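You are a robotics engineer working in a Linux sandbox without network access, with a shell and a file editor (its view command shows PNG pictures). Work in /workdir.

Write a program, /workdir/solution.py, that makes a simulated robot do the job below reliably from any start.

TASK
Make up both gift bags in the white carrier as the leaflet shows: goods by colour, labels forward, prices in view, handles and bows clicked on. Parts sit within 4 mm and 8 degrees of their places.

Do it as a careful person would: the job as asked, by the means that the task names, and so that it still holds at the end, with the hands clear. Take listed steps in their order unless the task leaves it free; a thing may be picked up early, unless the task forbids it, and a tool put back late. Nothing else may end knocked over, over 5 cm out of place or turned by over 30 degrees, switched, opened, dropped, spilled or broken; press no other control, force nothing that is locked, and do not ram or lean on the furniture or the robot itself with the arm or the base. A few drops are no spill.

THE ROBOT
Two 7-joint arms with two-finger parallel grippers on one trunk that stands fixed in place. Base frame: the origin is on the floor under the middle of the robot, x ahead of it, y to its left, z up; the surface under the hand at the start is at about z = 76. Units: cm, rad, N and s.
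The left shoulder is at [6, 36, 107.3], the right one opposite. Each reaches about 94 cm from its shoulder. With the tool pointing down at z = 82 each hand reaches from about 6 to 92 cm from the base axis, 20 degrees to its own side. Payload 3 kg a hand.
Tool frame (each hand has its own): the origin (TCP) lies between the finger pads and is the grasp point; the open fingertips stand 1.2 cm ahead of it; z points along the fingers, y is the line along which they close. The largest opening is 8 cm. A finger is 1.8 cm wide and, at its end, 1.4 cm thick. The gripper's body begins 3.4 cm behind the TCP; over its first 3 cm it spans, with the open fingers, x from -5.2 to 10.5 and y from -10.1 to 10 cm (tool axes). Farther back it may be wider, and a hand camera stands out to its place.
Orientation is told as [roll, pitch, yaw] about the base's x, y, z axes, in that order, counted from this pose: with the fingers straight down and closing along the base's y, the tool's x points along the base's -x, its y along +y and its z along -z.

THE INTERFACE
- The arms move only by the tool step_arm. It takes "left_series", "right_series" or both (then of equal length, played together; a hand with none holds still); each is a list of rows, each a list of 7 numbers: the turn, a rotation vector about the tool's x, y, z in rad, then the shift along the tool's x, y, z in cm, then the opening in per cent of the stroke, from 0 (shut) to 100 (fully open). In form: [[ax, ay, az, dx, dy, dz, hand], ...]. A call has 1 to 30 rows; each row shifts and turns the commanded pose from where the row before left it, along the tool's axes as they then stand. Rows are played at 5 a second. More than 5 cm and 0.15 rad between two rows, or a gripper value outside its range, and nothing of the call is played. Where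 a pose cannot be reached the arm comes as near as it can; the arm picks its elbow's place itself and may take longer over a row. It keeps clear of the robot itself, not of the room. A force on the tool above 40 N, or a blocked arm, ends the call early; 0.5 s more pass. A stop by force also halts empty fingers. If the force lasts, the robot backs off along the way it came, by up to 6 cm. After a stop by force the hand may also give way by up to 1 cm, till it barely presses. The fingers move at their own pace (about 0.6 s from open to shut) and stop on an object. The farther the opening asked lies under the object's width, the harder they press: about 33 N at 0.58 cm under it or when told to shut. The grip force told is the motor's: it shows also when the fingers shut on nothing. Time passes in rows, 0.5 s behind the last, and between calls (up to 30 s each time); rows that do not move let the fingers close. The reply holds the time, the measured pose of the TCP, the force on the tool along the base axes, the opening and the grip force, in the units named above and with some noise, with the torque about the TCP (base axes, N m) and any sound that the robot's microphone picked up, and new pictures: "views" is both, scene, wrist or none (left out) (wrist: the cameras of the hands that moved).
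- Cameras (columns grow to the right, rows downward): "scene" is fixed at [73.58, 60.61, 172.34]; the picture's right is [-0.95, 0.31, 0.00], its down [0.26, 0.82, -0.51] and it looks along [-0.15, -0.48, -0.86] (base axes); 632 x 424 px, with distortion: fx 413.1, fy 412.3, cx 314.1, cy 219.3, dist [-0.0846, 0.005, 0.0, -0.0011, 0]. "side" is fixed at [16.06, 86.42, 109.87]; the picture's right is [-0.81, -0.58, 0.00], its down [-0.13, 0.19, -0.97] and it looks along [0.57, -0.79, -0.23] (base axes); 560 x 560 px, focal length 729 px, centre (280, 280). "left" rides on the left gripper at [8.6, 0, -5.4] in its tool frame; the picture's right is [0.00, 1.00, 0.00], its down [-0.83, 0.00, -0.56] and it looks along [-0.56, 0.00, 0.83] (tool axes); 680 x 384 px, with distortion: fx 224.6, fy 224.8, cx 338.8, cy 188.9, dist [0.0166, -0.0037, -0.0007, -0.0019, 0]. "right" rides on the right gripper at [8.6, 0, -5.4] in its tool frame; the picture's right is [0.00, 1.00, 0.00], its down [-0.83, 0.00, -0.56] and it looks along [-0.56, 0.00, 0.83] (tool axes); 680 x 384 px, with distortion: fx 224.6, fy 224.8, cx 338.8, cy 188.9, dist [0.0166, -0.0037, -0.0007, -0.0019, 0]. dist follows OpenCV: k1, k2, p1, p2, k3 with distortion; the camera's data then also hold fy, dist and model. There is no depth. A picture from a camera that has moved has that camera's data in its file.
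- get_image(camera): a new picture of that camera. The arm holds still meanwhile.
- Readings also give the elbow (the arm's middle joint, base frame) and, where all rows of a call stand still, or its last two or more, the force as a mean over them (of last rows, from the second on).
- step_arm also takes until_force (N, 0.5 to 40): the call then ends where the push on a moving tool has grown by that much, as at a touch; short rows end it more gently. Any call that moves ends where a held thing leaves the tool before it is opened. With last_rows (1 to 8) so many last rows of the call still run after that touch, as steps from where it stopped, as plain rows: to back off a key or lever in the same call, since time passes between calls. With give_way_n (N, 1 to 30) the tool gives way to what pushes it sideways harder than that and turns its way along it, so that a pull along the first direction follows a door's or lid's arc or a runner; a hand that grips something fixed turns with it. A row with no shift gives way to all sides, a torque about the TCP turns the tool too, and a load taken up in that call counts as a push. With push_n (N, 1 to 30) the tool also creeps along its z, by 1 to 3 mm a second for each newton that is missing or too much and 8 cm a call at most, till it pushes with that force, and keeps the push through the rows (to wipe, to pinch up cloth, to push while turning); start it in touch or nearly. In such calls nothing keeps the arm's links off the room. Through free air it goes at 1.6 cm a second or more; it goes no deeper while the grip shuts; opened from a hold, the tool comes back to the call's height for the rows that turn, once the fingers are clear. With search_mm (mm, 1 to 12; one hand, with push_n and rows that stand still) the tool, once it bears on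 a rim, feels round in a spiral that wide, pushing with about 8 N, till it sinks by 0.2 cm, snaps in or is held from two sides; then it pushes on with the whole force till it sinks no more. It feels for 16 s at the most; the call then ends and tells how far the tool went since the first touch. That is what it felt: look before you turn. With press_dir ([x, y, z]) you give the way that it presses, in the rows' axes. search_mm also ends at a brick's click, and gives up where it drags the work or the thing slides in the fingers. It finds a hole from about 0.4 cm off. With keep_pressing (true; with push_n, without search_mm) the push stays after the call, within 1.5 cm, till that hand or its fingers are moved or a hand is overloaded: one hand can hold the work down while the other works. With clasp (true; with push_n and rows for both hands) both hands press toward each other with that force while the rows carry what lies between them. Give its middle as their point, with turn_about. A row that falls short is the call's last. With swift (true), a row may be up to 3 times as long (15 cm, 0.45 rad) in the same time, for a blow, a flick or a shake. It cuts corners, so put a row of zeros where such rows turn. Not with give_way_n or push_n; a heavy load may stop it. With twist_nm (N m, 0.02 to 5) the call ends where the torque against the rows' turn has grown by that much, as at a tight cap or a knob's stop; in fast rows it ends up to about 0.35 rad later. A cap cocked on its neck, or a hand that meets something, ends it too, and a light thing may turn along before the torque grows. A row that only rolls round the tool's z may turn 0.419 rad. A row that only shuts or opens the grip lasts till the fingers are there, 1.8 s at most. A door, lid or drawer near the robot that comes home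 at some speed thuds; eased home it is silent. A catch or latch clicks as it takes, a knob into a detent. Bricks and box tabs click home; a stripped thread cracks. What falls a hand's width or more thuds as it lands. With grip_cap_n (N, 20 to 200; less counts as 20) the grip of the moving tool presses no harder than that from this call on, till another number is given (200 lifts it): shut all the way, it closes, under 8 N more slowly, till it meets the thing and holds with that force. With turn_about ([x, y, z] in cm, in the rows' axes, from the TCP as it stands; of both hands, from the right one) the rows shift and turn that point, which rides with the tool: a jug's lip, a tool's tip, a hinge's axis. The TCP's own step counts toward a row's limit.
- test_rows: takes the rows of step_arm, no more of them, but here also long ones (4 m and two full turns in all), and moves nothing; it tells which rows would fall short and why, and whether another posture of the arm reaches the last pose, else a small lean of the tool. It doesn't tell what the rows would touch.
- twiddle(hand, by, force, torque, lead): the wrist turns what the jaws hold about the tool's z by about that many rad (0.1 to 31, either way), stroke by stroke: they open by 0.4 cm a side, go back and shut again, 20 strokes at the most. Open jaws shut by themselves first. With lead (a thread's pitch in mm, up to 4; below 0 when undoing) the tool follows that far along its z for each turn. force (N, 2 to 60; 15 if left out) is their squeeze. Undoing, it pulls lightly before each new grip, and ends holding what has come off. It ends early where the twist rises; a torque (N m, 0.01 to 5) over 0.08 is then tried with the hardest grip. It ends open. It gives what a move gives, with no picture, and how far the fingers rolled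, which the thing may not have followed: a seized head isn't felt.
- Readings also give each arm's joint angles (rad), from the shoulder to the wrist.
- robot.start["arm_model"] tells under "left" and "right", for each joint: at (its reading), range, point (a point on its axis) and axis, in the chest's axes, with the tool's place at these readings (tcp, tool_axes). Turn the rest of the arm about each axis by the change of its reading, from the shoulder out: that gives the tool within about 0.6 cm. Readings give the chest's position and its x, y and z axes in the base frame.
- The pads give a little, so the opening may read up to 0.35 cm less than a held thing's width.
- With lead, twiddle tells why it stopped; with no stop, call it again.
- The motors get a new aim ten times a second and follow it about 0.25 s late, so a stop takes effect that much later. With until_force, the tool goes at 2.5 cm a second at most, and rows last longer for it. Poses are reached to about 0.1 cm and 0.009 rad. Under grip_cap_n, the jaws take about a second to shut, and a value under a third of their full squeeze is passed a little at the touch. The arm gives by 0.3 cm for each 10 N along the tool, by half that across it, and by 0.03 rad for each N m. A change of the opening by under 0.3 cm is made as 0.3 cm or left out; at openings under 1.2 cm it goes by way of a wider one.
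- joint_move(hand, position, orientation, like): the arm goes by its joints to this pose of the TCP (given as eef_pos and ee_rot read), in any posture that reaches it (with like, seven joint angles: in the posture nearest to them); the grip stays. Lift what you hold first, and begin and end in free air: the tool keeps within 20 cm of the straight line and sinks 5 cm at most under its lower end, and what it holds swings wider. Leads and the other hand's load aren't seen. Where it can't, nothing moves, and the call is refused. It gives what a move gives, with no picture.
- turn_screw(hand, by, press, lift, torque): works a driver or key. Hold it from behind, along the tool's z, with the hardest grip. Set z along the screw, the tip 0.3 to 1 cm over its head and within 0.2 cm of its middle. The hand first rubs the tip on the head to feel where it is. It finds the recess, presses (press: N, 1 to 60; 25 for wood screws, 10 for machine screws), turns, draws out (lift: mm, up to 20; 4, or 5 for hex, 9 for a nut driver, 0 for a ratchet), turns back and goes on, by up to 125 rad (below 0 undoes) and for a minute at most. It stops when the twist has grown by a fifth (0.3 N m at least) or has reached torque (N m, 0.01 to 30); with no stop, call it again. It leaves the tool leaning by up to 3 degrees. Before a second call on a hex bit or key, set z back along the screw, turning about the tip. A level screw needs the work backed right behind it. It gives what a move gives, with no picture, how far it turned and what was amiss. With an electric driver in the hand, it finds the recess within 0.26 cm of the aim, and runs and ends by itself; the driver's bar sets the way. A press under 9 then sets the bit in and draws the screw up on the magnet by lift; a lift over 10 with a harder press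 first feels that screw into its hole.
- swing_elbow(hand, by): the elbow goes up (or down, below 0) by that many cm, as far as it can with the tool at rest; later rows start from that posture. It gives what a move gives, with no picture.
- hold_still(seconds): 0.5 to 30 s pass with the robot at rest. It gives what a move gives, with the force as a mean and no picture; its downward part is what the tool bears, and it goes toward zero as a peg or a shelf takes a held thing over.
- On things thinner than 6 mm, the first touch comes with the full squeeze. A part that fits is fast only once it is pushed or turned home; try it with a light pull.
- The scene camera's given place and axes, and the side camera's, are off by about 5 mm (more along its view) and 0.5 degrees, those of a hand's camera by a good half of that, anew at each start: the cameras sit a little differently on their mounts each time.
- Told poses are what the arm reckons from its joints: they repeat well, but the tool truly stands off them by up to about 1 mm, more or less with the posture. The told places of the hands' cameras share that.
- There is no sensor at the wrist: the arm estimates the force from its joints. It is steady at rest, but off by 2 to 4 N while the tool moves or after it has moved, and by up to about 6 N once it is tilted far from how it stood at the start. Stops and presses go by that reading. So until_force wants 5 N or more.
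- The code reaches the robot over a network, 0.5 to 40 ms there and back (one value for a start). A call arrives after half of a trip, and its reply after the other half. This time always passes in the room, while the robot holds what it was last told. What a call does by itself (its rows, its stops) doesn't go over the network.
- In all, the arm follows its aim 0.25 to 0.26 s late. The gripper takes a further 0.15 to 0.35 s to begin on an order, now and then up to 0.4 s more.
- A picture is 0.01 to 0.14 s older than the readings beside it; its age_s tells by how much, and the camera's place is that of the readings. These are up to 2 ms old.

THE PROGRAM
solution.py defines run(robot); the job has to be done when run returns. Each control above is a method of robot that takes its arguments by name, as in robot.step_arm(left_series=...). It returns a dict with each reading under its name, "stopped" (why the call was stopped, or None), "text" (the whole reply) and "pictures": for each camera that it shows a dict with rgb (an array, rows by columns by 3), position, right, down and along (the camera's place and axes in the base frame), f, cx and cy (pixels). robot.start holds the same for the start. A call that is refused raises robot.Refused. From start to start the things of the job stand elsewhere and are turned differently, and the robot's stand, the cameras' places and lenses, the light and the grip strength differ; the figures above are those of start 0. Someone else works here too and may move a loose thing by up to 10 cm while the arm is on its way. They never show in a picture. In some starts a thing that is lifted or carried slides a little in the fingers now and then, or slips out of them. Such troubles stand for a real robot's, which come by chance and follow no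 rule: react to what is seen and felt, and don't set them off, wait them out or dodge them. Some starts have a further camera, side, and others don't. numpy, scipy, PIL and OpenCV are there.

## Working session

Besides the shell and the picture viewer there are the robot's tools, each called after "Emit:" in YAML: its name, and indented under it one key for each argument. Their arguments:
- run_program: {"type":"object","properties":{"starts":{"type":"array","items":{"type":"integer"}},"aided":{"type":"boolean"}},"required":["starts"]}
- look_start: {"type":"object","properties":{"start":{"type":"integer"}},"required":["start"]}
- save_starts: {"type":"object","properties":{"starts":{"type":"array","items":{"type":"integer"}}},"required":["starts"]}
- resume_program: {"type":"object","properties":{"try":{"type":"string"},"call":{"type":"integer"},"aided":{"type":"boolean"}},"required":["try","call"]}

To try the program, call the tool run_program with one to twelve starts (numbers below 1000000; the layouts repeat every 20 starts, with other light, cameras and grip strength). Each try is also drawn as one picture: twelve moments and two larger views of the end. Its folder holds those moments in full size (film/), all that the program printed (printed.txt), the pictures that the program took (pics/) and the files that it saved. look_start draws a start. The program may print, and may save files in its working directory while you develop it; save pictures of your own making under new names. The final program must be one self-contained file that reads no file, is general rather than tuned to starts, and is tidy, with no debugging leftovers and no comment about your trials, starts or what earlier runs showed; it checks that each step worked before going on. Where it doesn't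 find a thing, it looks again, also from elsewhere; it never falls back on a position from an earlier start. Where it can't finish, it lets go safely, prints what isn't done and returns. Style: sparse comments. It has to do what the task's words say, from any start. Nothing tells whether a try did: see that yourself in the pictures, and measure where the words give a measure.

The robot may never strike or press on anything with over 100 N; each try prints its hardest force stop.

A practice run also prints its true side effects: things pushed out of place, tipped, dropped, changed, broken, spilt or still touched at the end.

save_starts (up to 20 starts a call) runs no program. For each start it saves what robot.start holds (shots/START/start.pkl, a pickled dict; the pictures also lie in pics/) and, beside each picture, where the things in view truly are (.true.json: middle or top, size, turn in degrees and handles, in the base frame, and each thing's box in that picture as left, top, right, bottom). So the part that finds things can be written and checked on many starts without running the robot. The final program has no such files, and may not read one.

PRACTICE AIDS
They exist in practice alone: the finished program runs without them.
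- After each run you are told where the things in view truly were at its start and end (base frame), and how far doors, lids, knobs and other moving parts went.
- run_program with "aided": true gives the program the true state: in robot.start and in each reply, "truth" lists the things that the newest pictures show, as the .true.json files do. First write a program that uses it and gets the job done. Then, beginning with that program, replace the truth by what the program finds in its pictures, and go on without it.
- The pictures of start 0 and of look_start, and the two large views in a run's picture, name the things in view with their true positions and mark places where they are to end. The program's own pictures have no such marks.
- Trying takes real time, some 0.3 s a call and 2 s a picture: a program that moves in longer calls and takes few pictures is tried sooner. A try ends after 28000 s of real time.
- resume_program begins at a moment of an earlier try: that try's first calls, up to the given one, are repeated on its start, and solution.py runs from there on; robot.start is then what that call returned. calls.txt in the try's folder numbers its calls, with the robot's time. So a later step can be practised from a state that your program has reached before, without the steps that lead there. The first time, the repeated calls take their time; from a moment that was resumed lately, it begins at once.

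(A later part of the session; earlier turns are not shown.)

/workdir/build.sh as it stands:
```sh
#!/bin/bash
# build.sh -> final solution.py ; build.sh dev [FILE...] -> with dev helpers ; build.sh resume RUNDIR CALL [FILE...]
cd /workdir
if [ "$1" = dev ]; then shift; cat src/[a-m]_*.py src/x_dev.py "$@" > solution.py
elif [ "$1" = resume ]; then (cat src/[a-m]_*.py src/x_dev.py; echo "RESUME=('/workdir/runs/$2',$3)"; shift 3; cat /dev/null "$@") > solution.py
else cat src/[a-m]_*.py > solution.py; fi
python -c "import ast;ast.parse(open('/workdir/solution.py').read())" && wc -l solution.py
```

```bash
cd /workdir && cat src/h_plan.py
```

```text
# ---------------------------------------------------------------- ways to hold each part

# What a grasp is good for: to seat the part, to carry it and hand it over, or only to lay it elsewhere.
SEATS, CARRIES, SHIFTS = range(3)
# The tool's frame in the part's, the width held, the opening to come with, a cost and the use.
Grasp = namedtuple("Grasp", "frame width opening cost use")
STANDOFF = 6.0
BOTTLES = ("gel", "mist")


def pinches(centre, closing, approach, tilts, width, opening, cost=0.0, use=SEATS, back=0.0):
    """Both ways round, and tilted about the line along which the fingers close."""
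    found = []
    for tilt, side in itertools.product(tilts, (1, -1)):
        y, z = side * unit(closing), spin(unit(closing) * np.radians(tilt)) @ unit(approach)
        T = frame(np.array(centre) - back * z, np.array([np.cross(y, z), y, z]).T)
        found.append(Grasp(T, width, opening, cost + (tilt / 50) ** 2, use))
    return found


def fan(limit, step=15):
    return np.arange(-limit, limit + 1, step)


def cap_pinches(height, width):
    return [g for a in range(0, 180, 15) for g in pinches((0, 0, height), turn(EZ, a)[:3, 0], -EZ, fan(60), width, width + 2.2)]


def nips(skin, centre):
    """Pinches on a flat part from either face, wherever two of its edges lie about parallel."""
    found = []
    for angle, side, lean, tilt in itertools.product(range(0, 180, 12), (90, -90), fan(15), fan(30)):
        R = (turn(EY, angle) @ turn(EX, side + lean) @ turn(EY, tilt))[:3, :3]
        local = (skin - centre) @ R
        for aside, back in itertools.product(np.arange(-4.2, 4.3, 0.7), (0.2, 0.8)):
            tcp = aside * turn(EY, angle)[:3, 0] @ R - back * EZ
            beyond = np.maximum(np.abs(local[:, 0] - tcp[0]) - 0.9, local[:, 2] - tcp[2] - 1.2)
            inner, outer = local[beyond < -0.3, 1], local[beyond < 0.3, 1]
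            if len(inner) > 20 and 1.5 < np.ptp(outer) < min(np.ptp(inner) + 0.55, 7.05):
                tcp[1] = (outer.min() + outer.max()) / 2
                cost = 2 * (np.ptp(outer) - np.ptp(inner)) + back / 2 + abs(aside) / 6 + (lean / 25) ** 2 + (tilt / 50) ** 2
                found += [Grasp(frame(centre + R @ tcp, R) @ turn(EZ, flip), np.ptp(inner), min(8, np.ptp(outer) + 1.2), cost, SHIFTS)
                          for flip in (0, 180)]
    return found


@lru_cache(None)
def grasps(kind):
    found, shape = [], SHAPES[kind]
    if kind == "tote":
        for s in (-1, 1):
            for y, z in ((-2.2, 8.6), (2.2, 8.6), (2.2, 7.2)):
                found += pinches((s * 6.3, y, z), EX, -EZ, fan(45), 0.3, 2.2, z - 6.9)
        for y, z in ((-5.2, 8.6), (5.2, 8.6), (5.2, 7.2)):
            found += pinches((0, y, z), EY, -EZ, fan(45), 0.3, 2.2, z - 7.2)
    elif kind == "flag":
        for z in (7.4, 8.2):
            found += pinches((0, 0, z), EX, -EZ, fan(60, 7.5), 4.2, 6.0, 1.5 * (z - 7.4))
            found += pinches((0, 0, z), EY, -EZ, fan(90), 0.2, 2.0, 1.5 * (z - 7.4))
        found += pinches((0, 0, 3.8), EY, EZ, (-90, -60, 60, 90), 0.2, 2.0, use=CARRIES)
    elif kind == "pouf":
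        for z in (5.7, 6.1, 6.9):
            found += pinches((0, 0, z), EY, -EZ, fan(45), 3.8, 5.4, 2 * (z - 5.7), back=0.9)
        for roll, side, back in itertools.product(fan(24, 12), (EY, -EY), (0.2, 0.9)):
            found += pinches((0, 0, 4.5), turn(EY, roll)[:3, 0], side, fan(60, 10), 7, 8, 1 + back + abs(roll) / 15, CARRIES, back)
        for roll, lean, back in itertools.product(range(0, 360, 20), (0, -22, 22), (1.6, 2.8)):
            T = shift(0, 0, 4.5) @ turn(EY, roll) @ shift(0, 0, -back) @ turn(EX, lean)
            found += pinches(T[:3, 3], T[:3, 1], T[:3, 2], [0], 4, 5.4 + abs(lean) / 20, back + abs(lean) / 15, CARRIES)
    elif kind == "gel":
        found += cap_pinches(15.4, 3.6)
        for s, z in itertools.product((-1, 1), (6, 8, 10)):
            found += pinches((0, 0, z), EX, (0, s, -0.27), fan(30), 6.6, 8, 1, CARRIES, 0.4)
    elif kind == "mist":
        found += cap_pinches(16.9, 3.1)
        for a, z, (use, back) in itertools.product(fan(35, 5), (5.5, 7.5, 9.5), ((CARRIES, 0.5), (SHIFTS, 1.1), (SHIFTS, 1.6))):
            across, toward = turn(EZ, a)[:3, :2].T
            found += pinches((0, 0, z), across, -toward, fan(30), 4.5, 5.9, back + abs(z - 7.5) / 4 + abs(a) / 50, use, back)
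    elif kind == "handle":
        found += pinches((0, 0, 16.1), EY, -EZ, fan(60, 7.5), 0.5, 2.4, back=-0.3)
        for s in (-1, 1):
            found += pinches((s * 5.78, 0, 14.78), EY, (-s, 0, -1), fan(45), 0.5, 2.4, 0.2, CARRIES)
            found += pinches((s * 7.1, 0, 10), EY, -s * EX, fan(45), 0.5, 2.4, 0.5, CARRIES)
            for (centre, closing), back in itertools.product((((0, 0, 16.1), EZ), ((7.1, 0, 10), EX), ((-7.1, 0, 10), EX)), (0, 1)):
                found += pinches(centre, closing, s * EY, fan(45 * (1 - back)), 0.5, 2.4, 0.5 + 2 * back, CARRIES, back)
    elif kind == "bow":
        found += pinches((0, 0, 4.6), EY, -EZ, fan(90), 3.8, 5.4, back=0.9)
        for s in (-1, 1):
            found += pinches((s * 2.2, 0, 4), EY, -s * EX, fan(30), 3.0, 5.4, 0.5, CARRIES, 0.3)
            for back in (0, 0.5, 1.0):
                found += pinches((0, 0, 0.15), EX, (0, s, 0.4), fan(40, 10), 1.8, 3.2, 0.3 + back, CARRIES, back)
        found += nips(np.vstack([solid.skin(0.15) for solid in (*shape.solids[:3], RIBBON.solids[0])]), np.array([0, 0, 4.0]))
    return [g for g in found if fingers(round(g.opening, 1)).clearance(g.frame, shape.skin) > 0.1
            and PALM.clearance(g.frame, shape.skin) > 0.15]


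def holds(options, pose, rise, space, slack=0.0):
    """For each grasp, the cost to one arm of holding the part at this pose and lifting it; infinite if it can't."""
    hand, cost = space.arm.name, np.full(len(options), np.inf)
    tools = pose @ np.array([g.frame for g in options]).reshape(-1, 4, 4)
    index = np.nonzero((np.linalg.norm(tools[:, :3, 3] - 20.7 * tools[:, :3, 2] - SHOULDER[hand], axis=1) < 81)
                       & (tools[:, 2, 2] < 0.3))[0]
    if not len(index):
        return cost
    tools, margin = tools[index], 0.08 - 0.06 * slack
    solved = [postures(hand, T, margin) for T in (shift(0, 0, rise) @ tools, tools @ shift(0, 0, -STANDOFF))]
    solved.append(solve_arm(hand, tools, solved[1][0], 12, margin))
    ok = np.all([met & (space.arm_room(q) > 0.5 - slack) for q, met in solved], 0)
    least = np.max([strain(q) for q, _ in solved], 0) + [options[i].cost for i in index]
    rough = 0
    for n in np.nonzero(ok)[0][np.argsort(least[ok])]:
        grasp, T = options[index[n]], tools[n]
        if grasp.use == SHIFTS and rough > 20:
            continue
        ways = [T @ shift(0, 0, -d) for d in (0, 3, STANDOFF)] + [moved(T, (0, 0, f * rise)) for f in (0.5, 1)]
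        tips = space.least(fingers(round(grasp.opening, 1)), [T @ shift(0, 0, -d) for d in (0, 2, 4)], 0.12 - 0.3 * slack)
        palm = tips and space.least(PALM, ways, 0.5 - 0.4 * slack)
        if palm:
            cost[index[n]] = least[n] + 0.15 / (tips + 0.12) + 0.8 / (palm + 0.5)
            rough += grasp.use == SHIFTS
    return cost


def passable(given, taken):
    """Whether one hand can come to a grasp, and the other leave its own, without the two touching."""
    if SHIFTS in (given.use, taken.use) or given.frame[:3, 2] @ taken.frame[:3, 2] > 0.3 or apart(given.frame, taken.frame)[0] < 2:
        return False
    for fixed, moving in ((given, taken), (taken, given)):
        tips, palm = (apply(fixed.frame, s.skin) for s in (fingers(round(fixed.width, 1)), PALM))
        for T in (moving.frame, moving.frame @ shift(0, 0, -2), moving.frame @ shift(0, 0, -STANDOFF)):
            if PALM.clearance(T, np.vstack([tips, palm])) < 1 or fingers(moving.opening).clearance(T, palm) < 1 or \
                    min(fingers(round(w, 1)).clearance(T, tips) for w in (moving.opening, moving.width)) < 0.45:
                return False
    return True


# ---------------------------------------------------------------- planning a part's way to its seat

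# Where each part sits in its host; how high it is lifted from the table, and how high above its seat it is lined up.
SEAT = {"flag": shift(4.42, -4.4, 4.5), "pouf": shift(-1.9, -2.6, 4.5), "gel": shift(-2.62, 2.6, 0.45),
        "mist": shift(3.66, 2.6, 0.45), "handle": shift(0, 0, 6.6), "bow": shift(0, 0, 15.2)}
POCKETS = shift(-8.75, 0, 0.95), shift(8.75, 0, 0.95)
LIFT = {"tote": 3, "flag": 3, "pouf": 3.5, "gel": 2.5, "mist": 2.5, "handle": 5.5, "bow": 3}
HOVER = {"tote": 4.2, "flag": 6.2, "pouf": 6.4, "gel": 12, "mist": 12, "handle": 9.3, "bow": 3.8}
# How far each part may be tipped forward to stay put on the table.
AT_REST = {"tote": (0,), "pouf": (0, 85, -85), "gel": (0, 90, -90), "mist": (0, 90), "bow": (82, -82)}

# What to do next with a part held so: "seat" it, "rest" it at a pose, or "pass" it at a pose to the other hand's grasp.
Step = namedtuple("Step", "cost arm grasp action pose taken", defaults=(None, None))


def lift_of(part):
    return (HOVER if part.host else LIFT)[part.kind]


def cheapest(costs, count):
    return [i for i in np.argsort(costs)[:count] if np.isfinite(costs[i])]


class Plan:
    """The cheapest way to bring a part to its goal: directly, by way of the table, or from hand to hand.

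    With no goal, the part is only to be put down, upright if it can stand.
    """

    def __init__(self, rig, part, goal, shunned, slack):
        self.rig, self.part, self.goal, self.slack, self.options = rig, part, goal, slack, list(grasps(part.kind))
        self.spaces, self.count = [rig.space(arm, part, alone=True) for arm in rig.arms], len(self.options)
        self.fits = lru_cache(None)(lambda i, j: passable(self.options[i], self.options[j]))
        if part.holder:
            self.options.append(part.holder.grasp._replace(frame=inv(part.holder.grip)))
        self.uses = np.array([[g.use for g in self.options]] * 2)
        self.penalty = np.array([[2.0 * sum(a is arm and g is grasp for a, g in shunned) for grasp in self.options] for arm in rig.arms])
        if part.holder:
            self.penalty[1 - rig.arms.index(part.holder), -1] = np.inf
            self.now = np.where(np.arange(len(self.options)) == self.count, self.penalty, np.inf)
        else:
            fit_for = np.where(self.uses == SEATS, part.pose[2, 2] > 0.7, not standing(part.pose)) | (part.kind not in BOTTLES)
            self.now = self.holds(part.pose, lift_of(part), fit_for) + self.penalty
        seating = (self.uses == SEATS) & np.isfinite(self.penalty)
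        self.last = np.where(seating, 0, np.inf) if goal is None else self.holds(goal, HOVER[part.kind], seating)

    def holds(self, pose, rise, wanted):
        cost = np.full(wanted.shape, np.inf)
        for row, space, wish in zip(cost, self.spaces, wanted):
            index = np.nonzero(wish)[0]
            for slack, index in ((self.slack, index[index < self.count]), (1, index[index >= self.count])):
                row[index] = holds([self.options[i] for i in index], pose, rise, space, slack)
        return cost

    def step(self, costs, extra, *action):
        k, i = np.unravel_index(costs.argmin(), costs.shape)
        return Step(costs[k, i] + extra, self.rig.arms[k], self.options[i], *action)

    def best(self):
        step = self.step(self.now + self.last, np.inf if self.goal is None else 0, "seat")
        self.last[:, self.count:] = np.inf
        if np.isinf(step.cost) or step.cost > 6 and not self.part.holder:
            if self.goal is not None and self.part.kind in ("flag", "pouf", "handle", "bow"):
                step = min([step, *self.passes()], key=lambda s: s.cost)
            if step.cost > 12 or step.action == "seat":
                step = min([step, *self.rests()], key=lambda s: s.cost)
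        return step if np.isfinite(step.cost) else None

    def onward(self):
        """What is left to do, for each grasp by which the part might be picked up lying."""
        cost = np.full(self.last.shape, np.inf)
        for k, i in np.argwhere(self.uses[:, :self.count] == CARRIES):
            erects = self.part.kind == "pouf" and self.options[i].frame[2, 2] < -0.6
            if erects or self.part.kind in BOTTLES or self.goal is None:
                cost[k, i] = 6
            else:
                cost[k, i] = next((3 + self.last[1 - k, j] for j in cheapest(self.last[1 - k], 8) if self.fits(i, j)), np.inf)
        return cost

    def rests(self):
        kind, steps = self.part.kind, []
        for tip in AT_REST.get(kind, ()) if np.isfinite(self.now).any() else ():
            onward, leeway = self.onward() if tip else self.last, shift(0, 0, 0.6 * (kind == "bow"))
            for poses in free_places(self.rig, self.part, tip, self.spaces[0], 0 if self.goal is not None else self.part.middle[1]):
                for pose in poses:
                    put = self.now + self.holds(leeway @ pose, LIFT[kind], np.isfinite(self.now))
                    if np.isfinite(put).any():
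                        after = (self.holds(pose, LIFT[kind], np.isfinite(onward)) + onward).min()
                        steps.append(self.step(put, 3 + after, "rest", pose))
                if any(s.cost < self.now.min() + onward.min() + 8 for s in steps):
                    return steps
        return steps

    def passes(self):
        options, ways, now = self.options, [], np.where(self.uses == SHIFTS, np.inf, self.now)
        first, last = ([cheapest(row, 14) for row in costs] for costs in (now, self.last + self.penalty))
        for k in (0, 1):
            ways += [(now[k, i] + self.last[1 - k, j] + self.penalty[1 - k, j] + 3, k, i, j) for i in first[k] for j in last[1 - k]]
            ways += [(now[k, i] + self.last[k, j] + options[m].cost + self.penalty[1 - k, m] + 7, k, i, m, j)
                     for i in first[k] for j in last[k] for m in np.nonzero(self.uses[k, :self.count] != SHIFTS)[0]]
        meet = lru_cache(None)(lambda k, i, j: self.meeting(k, options[i], options[j]))
        for cost, k, *chain in sorted(ways):
            pairs = list(zip(chain, chain[1:]))
            if all(self.fits(*pair) for pair in pairs) and all(meet((k + n) % 2, *pair) is not None for n, pair in enumerate(pairs)):
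                return [Step(cost, self.rig.arms[k], options[chain[0]], "pass", meet(k, *pairs[0]), options[chain[1]])]
            if meet.cache_info().currsize > 25:
                break
        return []

    def meeting(self, k, given, taken):
        """A pose of the part in free air at which both arms hold it with ease."""
        turns = Rotation.random(500, random_state=1).as_matrix()
        ways = turns @ np.array([given.frame[:3, 2], taken.frame[:3, 2]])[::1 - 2 * k].T
        turns = turns[np.argsort(ways[:, 1, 0] - ways[:, 1, 1] + 0.6 * ways[:, 2].sum(1) - 0.6 * ways[:, 0].sum(1))[:90]]
        middle = (given.frame[:3, 3] + taken.frame[:3, 3]) / 2
        for place in ((self.rig.brink + 6, 0, 101), (self.rig.brink + 6, 0, 108), (52, 0, 108)):
            poses = np.array([frame(place - R @ middle, R) for R in turns])
            cost, balls = np.zeros(len(poses)), []
            sides = ((self.spaces[k], given), (self.spaces[1 - k], taken))
            for space, grasp in sides:
                (q, ok), (away, also) = (postures(space.arm.name, poses @ grasp.frame @ shift(0, 0, -d), 0.08) for d in (0, STANDOFF))
                cost += np.where(ok & also & (space.arm_room(q) > 2), np.maximum(strain(q), strain(away)), np.inf)
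                balls.append(links(space.arm.name, q)[1])
            cost[np.linalg.norm(balls[0][:, :, None] - balls[1][:, None], axis=3).min((1, 2)) < 2 * Space.BALL + 6] = np.inf
            for i in cheapest(cost, None):
                if all(space.hand_room(poses[i] @ grasp.frame @ shift(0, 0, -d), grasp.opening) > 2
                       for space, grasp in sides for d in (0, STANDOFF)) and self.spaces[0].room(poses[i], self.part.shape) > 2:
                    return poses[i]
        return None


def plan(rig, part, goal, shunned=()):
    """The next step for a part, with less and less room to spare if there is no other way; or None."""
    return next(filter(None, (Plan(rig, part, goal, shunned, slack).best() for slack in (0, 0.6, 1))), None)


def ground(rig, points):
    """The height of the bare cloth or board at points of the table top; nan where there is neither."""
    bare, seen = np.zeros((2, len(points)))
    for view in rig.overview:
        shown = view.shows(points) & (unit(view.pose[:3, 3] - points)[:, 2] > 0.8)
        bare, seen = bare + shown * (sample(view.pale, view.project(points)[:, None])[:, 0] > 0.6), seen + shown
    heights = np.where(bare > 0.6 * seen, TABLE, np.nan)
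    for stand in rig.known():
        if stand.kind in ("tray", "board"):
            heights[(np.abs(apply(inv(stand.pose), points)[:, :2]) < stand.shape.high[:2]).all(1)] = TABLE + 0.8
    return heights


def free_places(rig, part, tip, space, side):
    """For a few places with room for a part that is tipped so, the handiest first: the poses it can have there."""
    shape, corner = SHAPES[part.kind], np.array([36, -66, TABLE])
    tipped = turn(EX, tip) @ frame(-shape.middle)
    tipped = shift(0, 0, -apply(tipped, shape.corners)[:, 2].min()) @ tipped
    heights = ground(rig, corner + np.c_[np.argwhere(np.ones((60, 133))), np.zeros(60 * 133)]).reshape(60, 133)
    places = np.array([(x, y, TABLE) for x in np.arange(50, 80, 2.0) for y in np.arange(-50, 51, 2.0)])
    room = space.tree.query(places + (0, 0, 4.5))[0]
    cost = np.abs(places[:, 1] - side) / 10 + np.abs(places[:, 0] - 62) / 10 + 3 / np.clip(room - 3.5, 0.1, 6)
    foot, done = apply(tipped, shape.skin[::5]) * (1, 1, 0), []
    foot += 1.5 * unit(foot)
    for place in places[np.argsort(cost)]:
        if len(done) < 6 and all(np.linalg.norm(place - other) > 8 for other in done):
            poses = []
            for yaw in range(-180, 180, 30):
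                under = heights[tuple(np.round(apply(upright(*place, yaw), foot) - corner).astype(int).T[:2])]
                if np.ptp(under) == 0 and space.room(upright(*place[:2], under[0] + 1.2, yaw) @ tipped, shape) > 1:
                    poses.append(upright(*place[:2], under[0], yaw) @ tipped)
            if len(poses) > (1 if shape.radius > 9 else 3):
                done.append(place)
                yield poses
```

```bash
cd /workdir && cat src/f_find.py
```

```text
# ---------------------------------------------------------------- finding things anywhere on the table

AREA = np.array([(46, -64, TABLE + 0.2), (100, 64, TABLE + 21)])
VOXEL = 0.4
UPRIGHT, TUMBLED = (1, 1, 0.4, 0.3, 0.3, 10), (1, 1, 0.6, 10, 10, 10)


def on_plane(view, image, origin, across, down, size):
    """The picture laid out on a grid of points, with zero for those that the camera can't see."""
    H = view.K @ inv(view.pose)[:3] @ np.array([(*across, 0), (*down, 0), (*origin, 1)]).T
    laid = cv2.warpPerspective(image, H, size, flags=cv2.INTER_LINEAR | cv2.WARP_INVERSE_MAP)
    if H[2, 2] + min(0, H[2, 0] * size[0]) + min(0, H[2, 1] * size[1]) < 0:
        laid[H[2, 0] * np.arange(size[0]) + H[2, 1] * np.arange(size[1])[:, None] + H[2, 2] < 0] = 0
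    return laid


def best_views(thing, pose, views, count=8):
    """The views that show most of a thing."""
    points = apply(pose, thing.shape.corners[::max(1, len(thing.shape.corners) // 12)])
    worth = np.array([v.shows(points).mean() / apart(v.pose, frame(points.mean(0)))[0] for v in views])
    return [views[i] for i in np.argsort(-worth)[:count] if worth[i] > 0]


def refined(thing, pose, views, others, spread, reach=10):
    """The belief that a guessed pose leads to."""
    trial = Thing(thing.kind, thing.colour, pose)
    belief = Belief(trial, frame(trial.middle), spread)
    near = [t for t in others if np.linalg.norm(t.middle - trial.middle) < t.shape.radius + 22]
    views = best_views(thing, pose, views)
    if views:
        fit([belief], views, near, reach)
    return belief


def find_printed(thing, views, others):
    """The most likely belief about an upright thing whose flat print faces the robot."""
    level, yaws, step = {"leaflet": (TABLE, range(-18, 19, 6), 1.5), "carrier": (TABLE, range(-19, 20, 2), 0.5),
                         "flag": (TABLE + 0.8, range(-24, 25, 12), 0.5)}[thing.kind]
    own = thing.prints[0]
    small = cv2.resize(own.image, None, fx=0.5, fy=0.5, interpolation=cv2.INTER_AREA)
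    m, span = own.MARGIN, int(62 / own.step / 2)
    corner = own.points[m:m + 2, m:m + 2].mean((0, 1))
    across, down = 2 * (own.points[m, m + 1] - own.points[m, m]), 2 * (own.points[m + 1, m] - own.points[m, m])
    size = small.shape[1] + 2 * span, small.shape[0] + 2
    frames = [upright(x, 0, level, yaw - 90) for yaw in yaws for x in np.arange(50, 98, step)]
    scores = np.zeros((len(frames), 2 * span + 1))
    for view in views:
        image = cv2.GaussianBlur(view.pale, (0, 0), 1)
        for score, T in zip(scores, frames):
            if apply(inv(T), view.pose[:3, 3])[1] < corner[1] - 4:
                laid = on_plane(view, image, apply(T, corner - span * across - down), T[:3, :3] @ across, T[:3, :3] @ down, size)
                score += np.maximum(cv2.matchTemplate(laid, small, cv2.TM_CCOEFF_NORMED).max(0), 0) ** 4
    best = zip(*np.unravel_index(np.argsort(-scores, None)[:2000], scores.shape))
    poses = [frames[i] @ frame((j - span) * across) for i, j in best]
    poses = [T for T in poses if all(apart(T, t.pose)[0] > 2.5 for t in others if t.kind == thing.kind)]
    spread = (1, 1, 0.1, 0.3, 3 if thing.kind == "flag" else 0.3, 6)
    beliefs = [refined(thing, T, views, others, spread) for T in distinct(poses, (0, 0, 0), 3, 2.5)]
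    for belief in beliefs:
        belief.score = sum(own.likeness(belief.pose, v) for v in views) / np.linalg.norm(stripes(own.image, 11))
    return max(beliefs, key=lambda b: b.score, default=None)


def covered(view, bodies):
    mask = np.zeros(view.size[::-1], np.uint8)
    mask[-26:] = 1
    for shape, T in bodies:
        for solid in shape.solids:
            corners = apply(T, solid.corners)
            if solid.look != CLEAR and apply(inv(view.pose), corners)[:, 2].min() > 0.5:
                cv2.fillConvexPoly(mask, cv2.convexHull(view.project(corners).round().astype(np.int32)), 1)
    return cv2.dilate(mask, np.ones((5, 5)))


def occupancy(colour, views, others):
    """For each voxel over the table that no other thing fills, the share of the views in which it has this colour."""
    nx, ny, nz = ((AREA[1] - AREA[0]) / VOXEL).astype(int)
    sums = np.zeros((nz, nx, ny, 2), np.float32)
    for view in views:
        rgb = view.rgb
        own, rival = (cv2.dilate(tint(rgb, c), np.ones((2, 2))) for c in sorted(COLOURS, key=colour.__ne__))
        free = 1 - covered(view, [*view.screens, *((t.shape, t.pose) for t in others if t.colour)])
        image = np.dstack([own * free, (1 - 0.7 * rival) * free]).astype(np.float32)
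        for k in range(nz):
            sums[k] += on_plane(view, image, AREA[0] + k * VOXEL * EZ, VOXEL * EY, VOXEL * EX, (ny, nx))
    volume = np.moveaxis(sums[..., 0] / (sums[..., 1] + 0.6), 0, -1)
    cells = np.argwhere(volume > 0.15)
    for other in others:
        local = apply(inv(other.pose), AREA[0] + VOXEL * cells)
        near = np.nonzero(((local > other.shape.low - 0.4) & (local < other.shape.high + 0.4)).all(1))[0]
        volume[tuple(cells[near[other.shape.gap(local[near]) < (0.3 if other.colour else 0)]].T)] = 0
    return volume


@lru_cache(None)
def rests(kind):
    """The ways a part can stand, and those it can lie: its frames on a support."""
    lying = {"tote": [], "bow": [turn(EY, roll) @ turn(EX, tilt) @ turn(EZ, face) for roll in (-20, 0, 20)
                                 for tilt in (60, 82, 104) for face in (0, 180)]}.get(kind, [turn(EX, 90)])
    yaws = range(0, 360, {"tote": 6, "handle": 6}.get(kind, 15))
    return [[turn(EZ, yaw) @ shift(0, 0, -apply(tilt, SHAPES[kind].corners)[:, 2].min()) @ tilt for tilt in tilts for yaw in yaws]
            for tilts in ([np.eye(4)], lying) if tilts]


@lru_cache(None)
def probes(kind):
    """Points that must have the part's colour, the first being its anchor, and points round it that should not."""
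    shape, random = SHAPES[kind], np.random.default_rng(0)
    tinted = Shape([s for s in shape.solids if s.look == TINT])
    anchor, lowest = {"handle": ((0, 0, 16.1), 4), "tote": ((0, -5.2, 9.1), 8),
                      "gel": ((0, 0, 15.4), 10.5)}.get(kind, ((0, 0, 4.5), -1))
    points = random.uniform((*shape.low[:2] - 2, lowest), shape.high + 2, (30000, 3))
    gap = tinted.gap(points)
    return np.vstack([anchor, points[(gap > -0.4) & (gap < -0.05)][:120]]), points[(gap > 0.4) & (gap < 1)][:120]


def guesses(kind, frames, volume, anyhow=False):
    """Poses, sorted by how well the part fills a patch of its colour and no more; at the frames' heights, or anyhow."""
    core, shell = probes(kind)
    pad, poses, scores = 55, [], []
    wide = np.ascontiguousarray(np.pad(volume ** 2, pad))
    strides, wide = np.array(wide.strides) // wide.itemsize, wide.ravel()
    spots = [np.argwhere(layer > 0.45) for layer in np.moveaxis(volume, 2, 0)]
    fullest = np.c_[np.unravel_index(np.argsort(-volume, None)[:2500], volume.shape)]
    for T in frames:
        anchor = apply(T, core[0])
        inner, outer = (np.round((apply(T, p) - anchor) / VOXEL).astype(int) @ strides for p in (core, shell))
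        heights = anchor[2] + np.array([0, 0.4, 0.8] + [-0.4, 1.3] * (kind == "bow")) - (AREA[0, 2] - TABLE)
        cells = fullest if anyhow else np.vstack([np.c_[spots[k], np.full(len(spots[k]), k)]
                                                  for k in np.unique(np.round(heights / VOXEL).astype(int))])
        at = (cells + pad) @ strides
        for count, kept in ((16, 300), (None, 2 if anyhow else 12)):
            score = wide[at[:, None] + inner[:count]].mean(1) - 0.5 * wide[at[:, None] + outer[:count]].mean(1)
            order = np.argsort(-score)[:kept]
            cells, at, score = cells[order], at[order], score[order]
        poses += [moved(T, AREA[0] + VOXEL * cell - anchor) for cell in cells]
        scores += list(score)
    return [poses[i] for i in np.argsort(scores)[::-1]]


def distinct(poses, middle, count, far, wide=180):
    """The first poses that differ from each other by a distance or an angle."""
    poses, kept = np.array(poses).reshape(-1, 4, 4), []
    while len(poses) and len(kept) < count:
        kept.append(poses[0])
        away = np.linalg.norm((poses - poses[0]) @ np.r_[middle, 1], axis=1)
        poses = poses[(away > far) | (np.einsum("nij,ij->n", poses[:, :3, :3], poses[0, :3, :3]) < 1 + 2 * np.cos(np.radians(wide)))]
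    return kept


def tumbled(kind, volume):
    """Likely poses of a part that has fallen and may lean on anything, the best first."""
    (core, shell), random, found = probes(kind), np.random.default_rng(0), []
    turns = [frame((0, 0, 0), R) for R in Rotation.random(3000, random_state=0).as_matrix()]
    points, weights = np.vstack([core, shell]) - core[0], np.r_[[1 / len(core)] * len(core), [-0.5 / len(shell)] * len(shell)]
    for T in distinct(guesses(kind, turns, volume, True), core[0], 30, 1.5, 20):
        R, place = T[:3, :3], apply(T, core[0])
        for size in (1, 0.8, 0.6, 0.45, 0.3, 0.2):
            steps = np.vstack([np.zeros(6), random.normal(size=(120, 6)) * size])
            Rs, places = Rotation.from_rotvec(0.12 * steps[:, 3:]).as_matrix() @ R, place + 0.3 * steps[:, :3]
            cells = (Rs @ points.T + places[..., None] - AREA[0][:, None]) / VOXEL
            scores = map_coordinates(volume, cells.swapaxes(0, 1), order=1) ** 2 @ weights
            R, place = Rs[scores.argmax()], places[scores.argmax()]
        found.append((scores.max(), frame(place - R @ core[0], R)))
    return [T for _, T in sorted(found, key=lambda f: -f[0]) if apply(T, SHAPES[kind].corners)[:, 2].min() > TABLE - 1.2]


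def find_tinted(thing, views, others, fallen):
    """The most likely belief about a coloured part, wherever it stands or lies."""
    volume, middle = occupancy(thing.colour, views, others), thing.shape.middle
    families = [guesses(thing.kind, frames, volume) for frames in rests(thing.kind)]
    odd = distinct(tumbled(thing.kind, volume), middle, 6, 1.5, 15) if fallen else []
    refine = lambda poses: [refined(thing, T, views, others, spread_for(thing, T)) for T in poses]
    firsts = (8, 1.5, 15) if thing.kind == "tote" else (3, 2.5)
    best = max(refine(odd + [T for poses in families for T in distinct(poses, middle, *firsts)]),
               key=lambda b: (b.support > 40, b.score + 0.2 * (standing(b.pose) and thing.kind != "bow")), default=None)
    if best and thing.kind == "bow":
        near = [[T for T in poses if np.linalg.norm(apply(T - best.pose, middle)) < 2] for poses in families]
        best = max([best] + refine(distinct(near[0], middle, 2, 9, 25) + distinct(near[1], middle, 12, 9, 25)), key=lambda b: b.score)
    for angle in {"bow": (180, 180), "tote": (180,), "gel": (90, 45, -45)}.get(thing.kind, ()) if best else ():
        best = max([best] + refine([best.pose @ turn(EZ, angle)]), key=lambda b: b.score)
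    return best


def standing(pose):
    return pose[2, 2] > 0.98


def spread_for(thing, pose):
    return UPRIGHT if standing(pose) and thing.kind != "bow" else TUMBLED


def greenness(rgb):
    r, g, b = np.moveaxis(np.log(np.maximum(rgb, 0) + 0.03), -1, 0)
    return ramp(g - r, 0.03, 0.15) * ramp(g - b, 0.1, 0.3)


def face_evidence(thing, pose, views, bodies):
    """How well the views bear out which way a part faces."""
    if thing.kind == "pouf":
        leaf = apply(pose, LEAF)
        return sum(greenness(sample(v.rgb, v.project(leaf)[None])[0]) @ v.shows(leaf, bodies) for v in views) / 2
    return sum(p.likeness(pose, v, bodies, 4) for v in views for p in thing.prints)


def orient(thing, views, others):
    """Turns a bottle or pouf about its own axis to where its label or leaf shows, if it does."""
    views, bodies = best_views(thing, thing.pose, views, 6), [(t.shape, t.pose) for t in others if t.colour]
    if thing.kind == "pouf":
        turns = [turn(EZ, a) @ shift(0, 0, 4.5) @ turn(EY, b) @ shift(0, 0, -4.5) for a in (0, 180)
                 for b in ((0,) if standing(thing.pose) else (0, 180))]
    else:
        turns = [turn(EZ, a) for a in range(0, 360, 6)]
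    evidence = np.array([face_evidence(thing, thing.pose @ T, views, bodies) for T in turns])
    thing.faced = evidence.max() > 2
    if thing.faced:
        thing.put(thing.pose @ turns[evidence.argmax()])


SURE = {"leaflet": 0.8, "carrier": 0.6, "flag": 0.4, "tote": 0.35, "gel": 0.27, "mist": 0.3, "pouf": 0.62, "handle": 0.4, "bow": 0.42}


def find(thing, views, others, margin=0.0, fallen=False):
    """Searches the whole table for a thing; tells whether it was found."""
    belief = find_tinted(thing, views, others, fallen) if thing.colour else find_printed(thing, views, others)
    if belief is None or belief.score < SURE[thing.kind] + margin or belief.support < 40:
        return False
    thing.put(belief.pose)
    thing.adrift = False
    if thing.kind == "mist" and not standing(thing.pose):
        thing.put(thing.pose @ turn(EZ, heading(thing.pose[2, :2]) - 90))
        thing.faced = False
    elif thing.kind in ("gel", "mist", "pouf"):
        orient(thing, views, others)
        thing.put(refined(thing, thing.pose, views, others, spread_for(thing, thing.pose), 6).pose)
    if standing(thing.pose) and thing.pose[0, 1] * {"handle": 1, "mist": -(not thing.faced)}.get(thing.kind, 0) < 0:
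        thing.put(thing.pose @ turn(EZ, 180))
    return True


def find_stand(kind, held, slots, views, others):
    """The board that things stand in, from where they are and where its slots lie."""
    stand = Thing(kind)
    poses = [upright(*t.pose[:2, 3], TABLE, heading(t.pose[:3, 0])) @ inv(slot) for t in held for slot in slots]
    best = max((refined(stand, T, views, others, (1, 1, 0.1, 0.3, 0.3, 4), 12) for T in poses), key=lambda b: b.score, default=None)
    stand.pose = best.pose if best and best.score > 0.5 else None
    return stand


def colours_shown(leaflet, views):
    """The colours of the left and the right bag in the leaflet's first panel."""
    patch = [[(u + du, 0, 20 + dv) for du in (-1, 0, 1) for dv in (-1, 0, 1)] for u in (-16.5, -10.7)]
    points = apply(leaflet.pose @ turn(EX, -14), patch).reshape(-1, 3)
    lead = 0
    for view in views:
        rgb = sample(view.rgb, view.project(points)[None])[0]
        lead += ((tint(rgb, COLOURS[0]) - tint(rgb, COLOURS[1])) * view.shows(points)) @ np.repeat((1, -1), 9)
    return COLOURS if lead >= 0 else COLOURS[::-1]
```

```bash
cd /workdir && ./build.sh dev
cp -r src tmp/src_021
```

```text
2393 solution.py
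```

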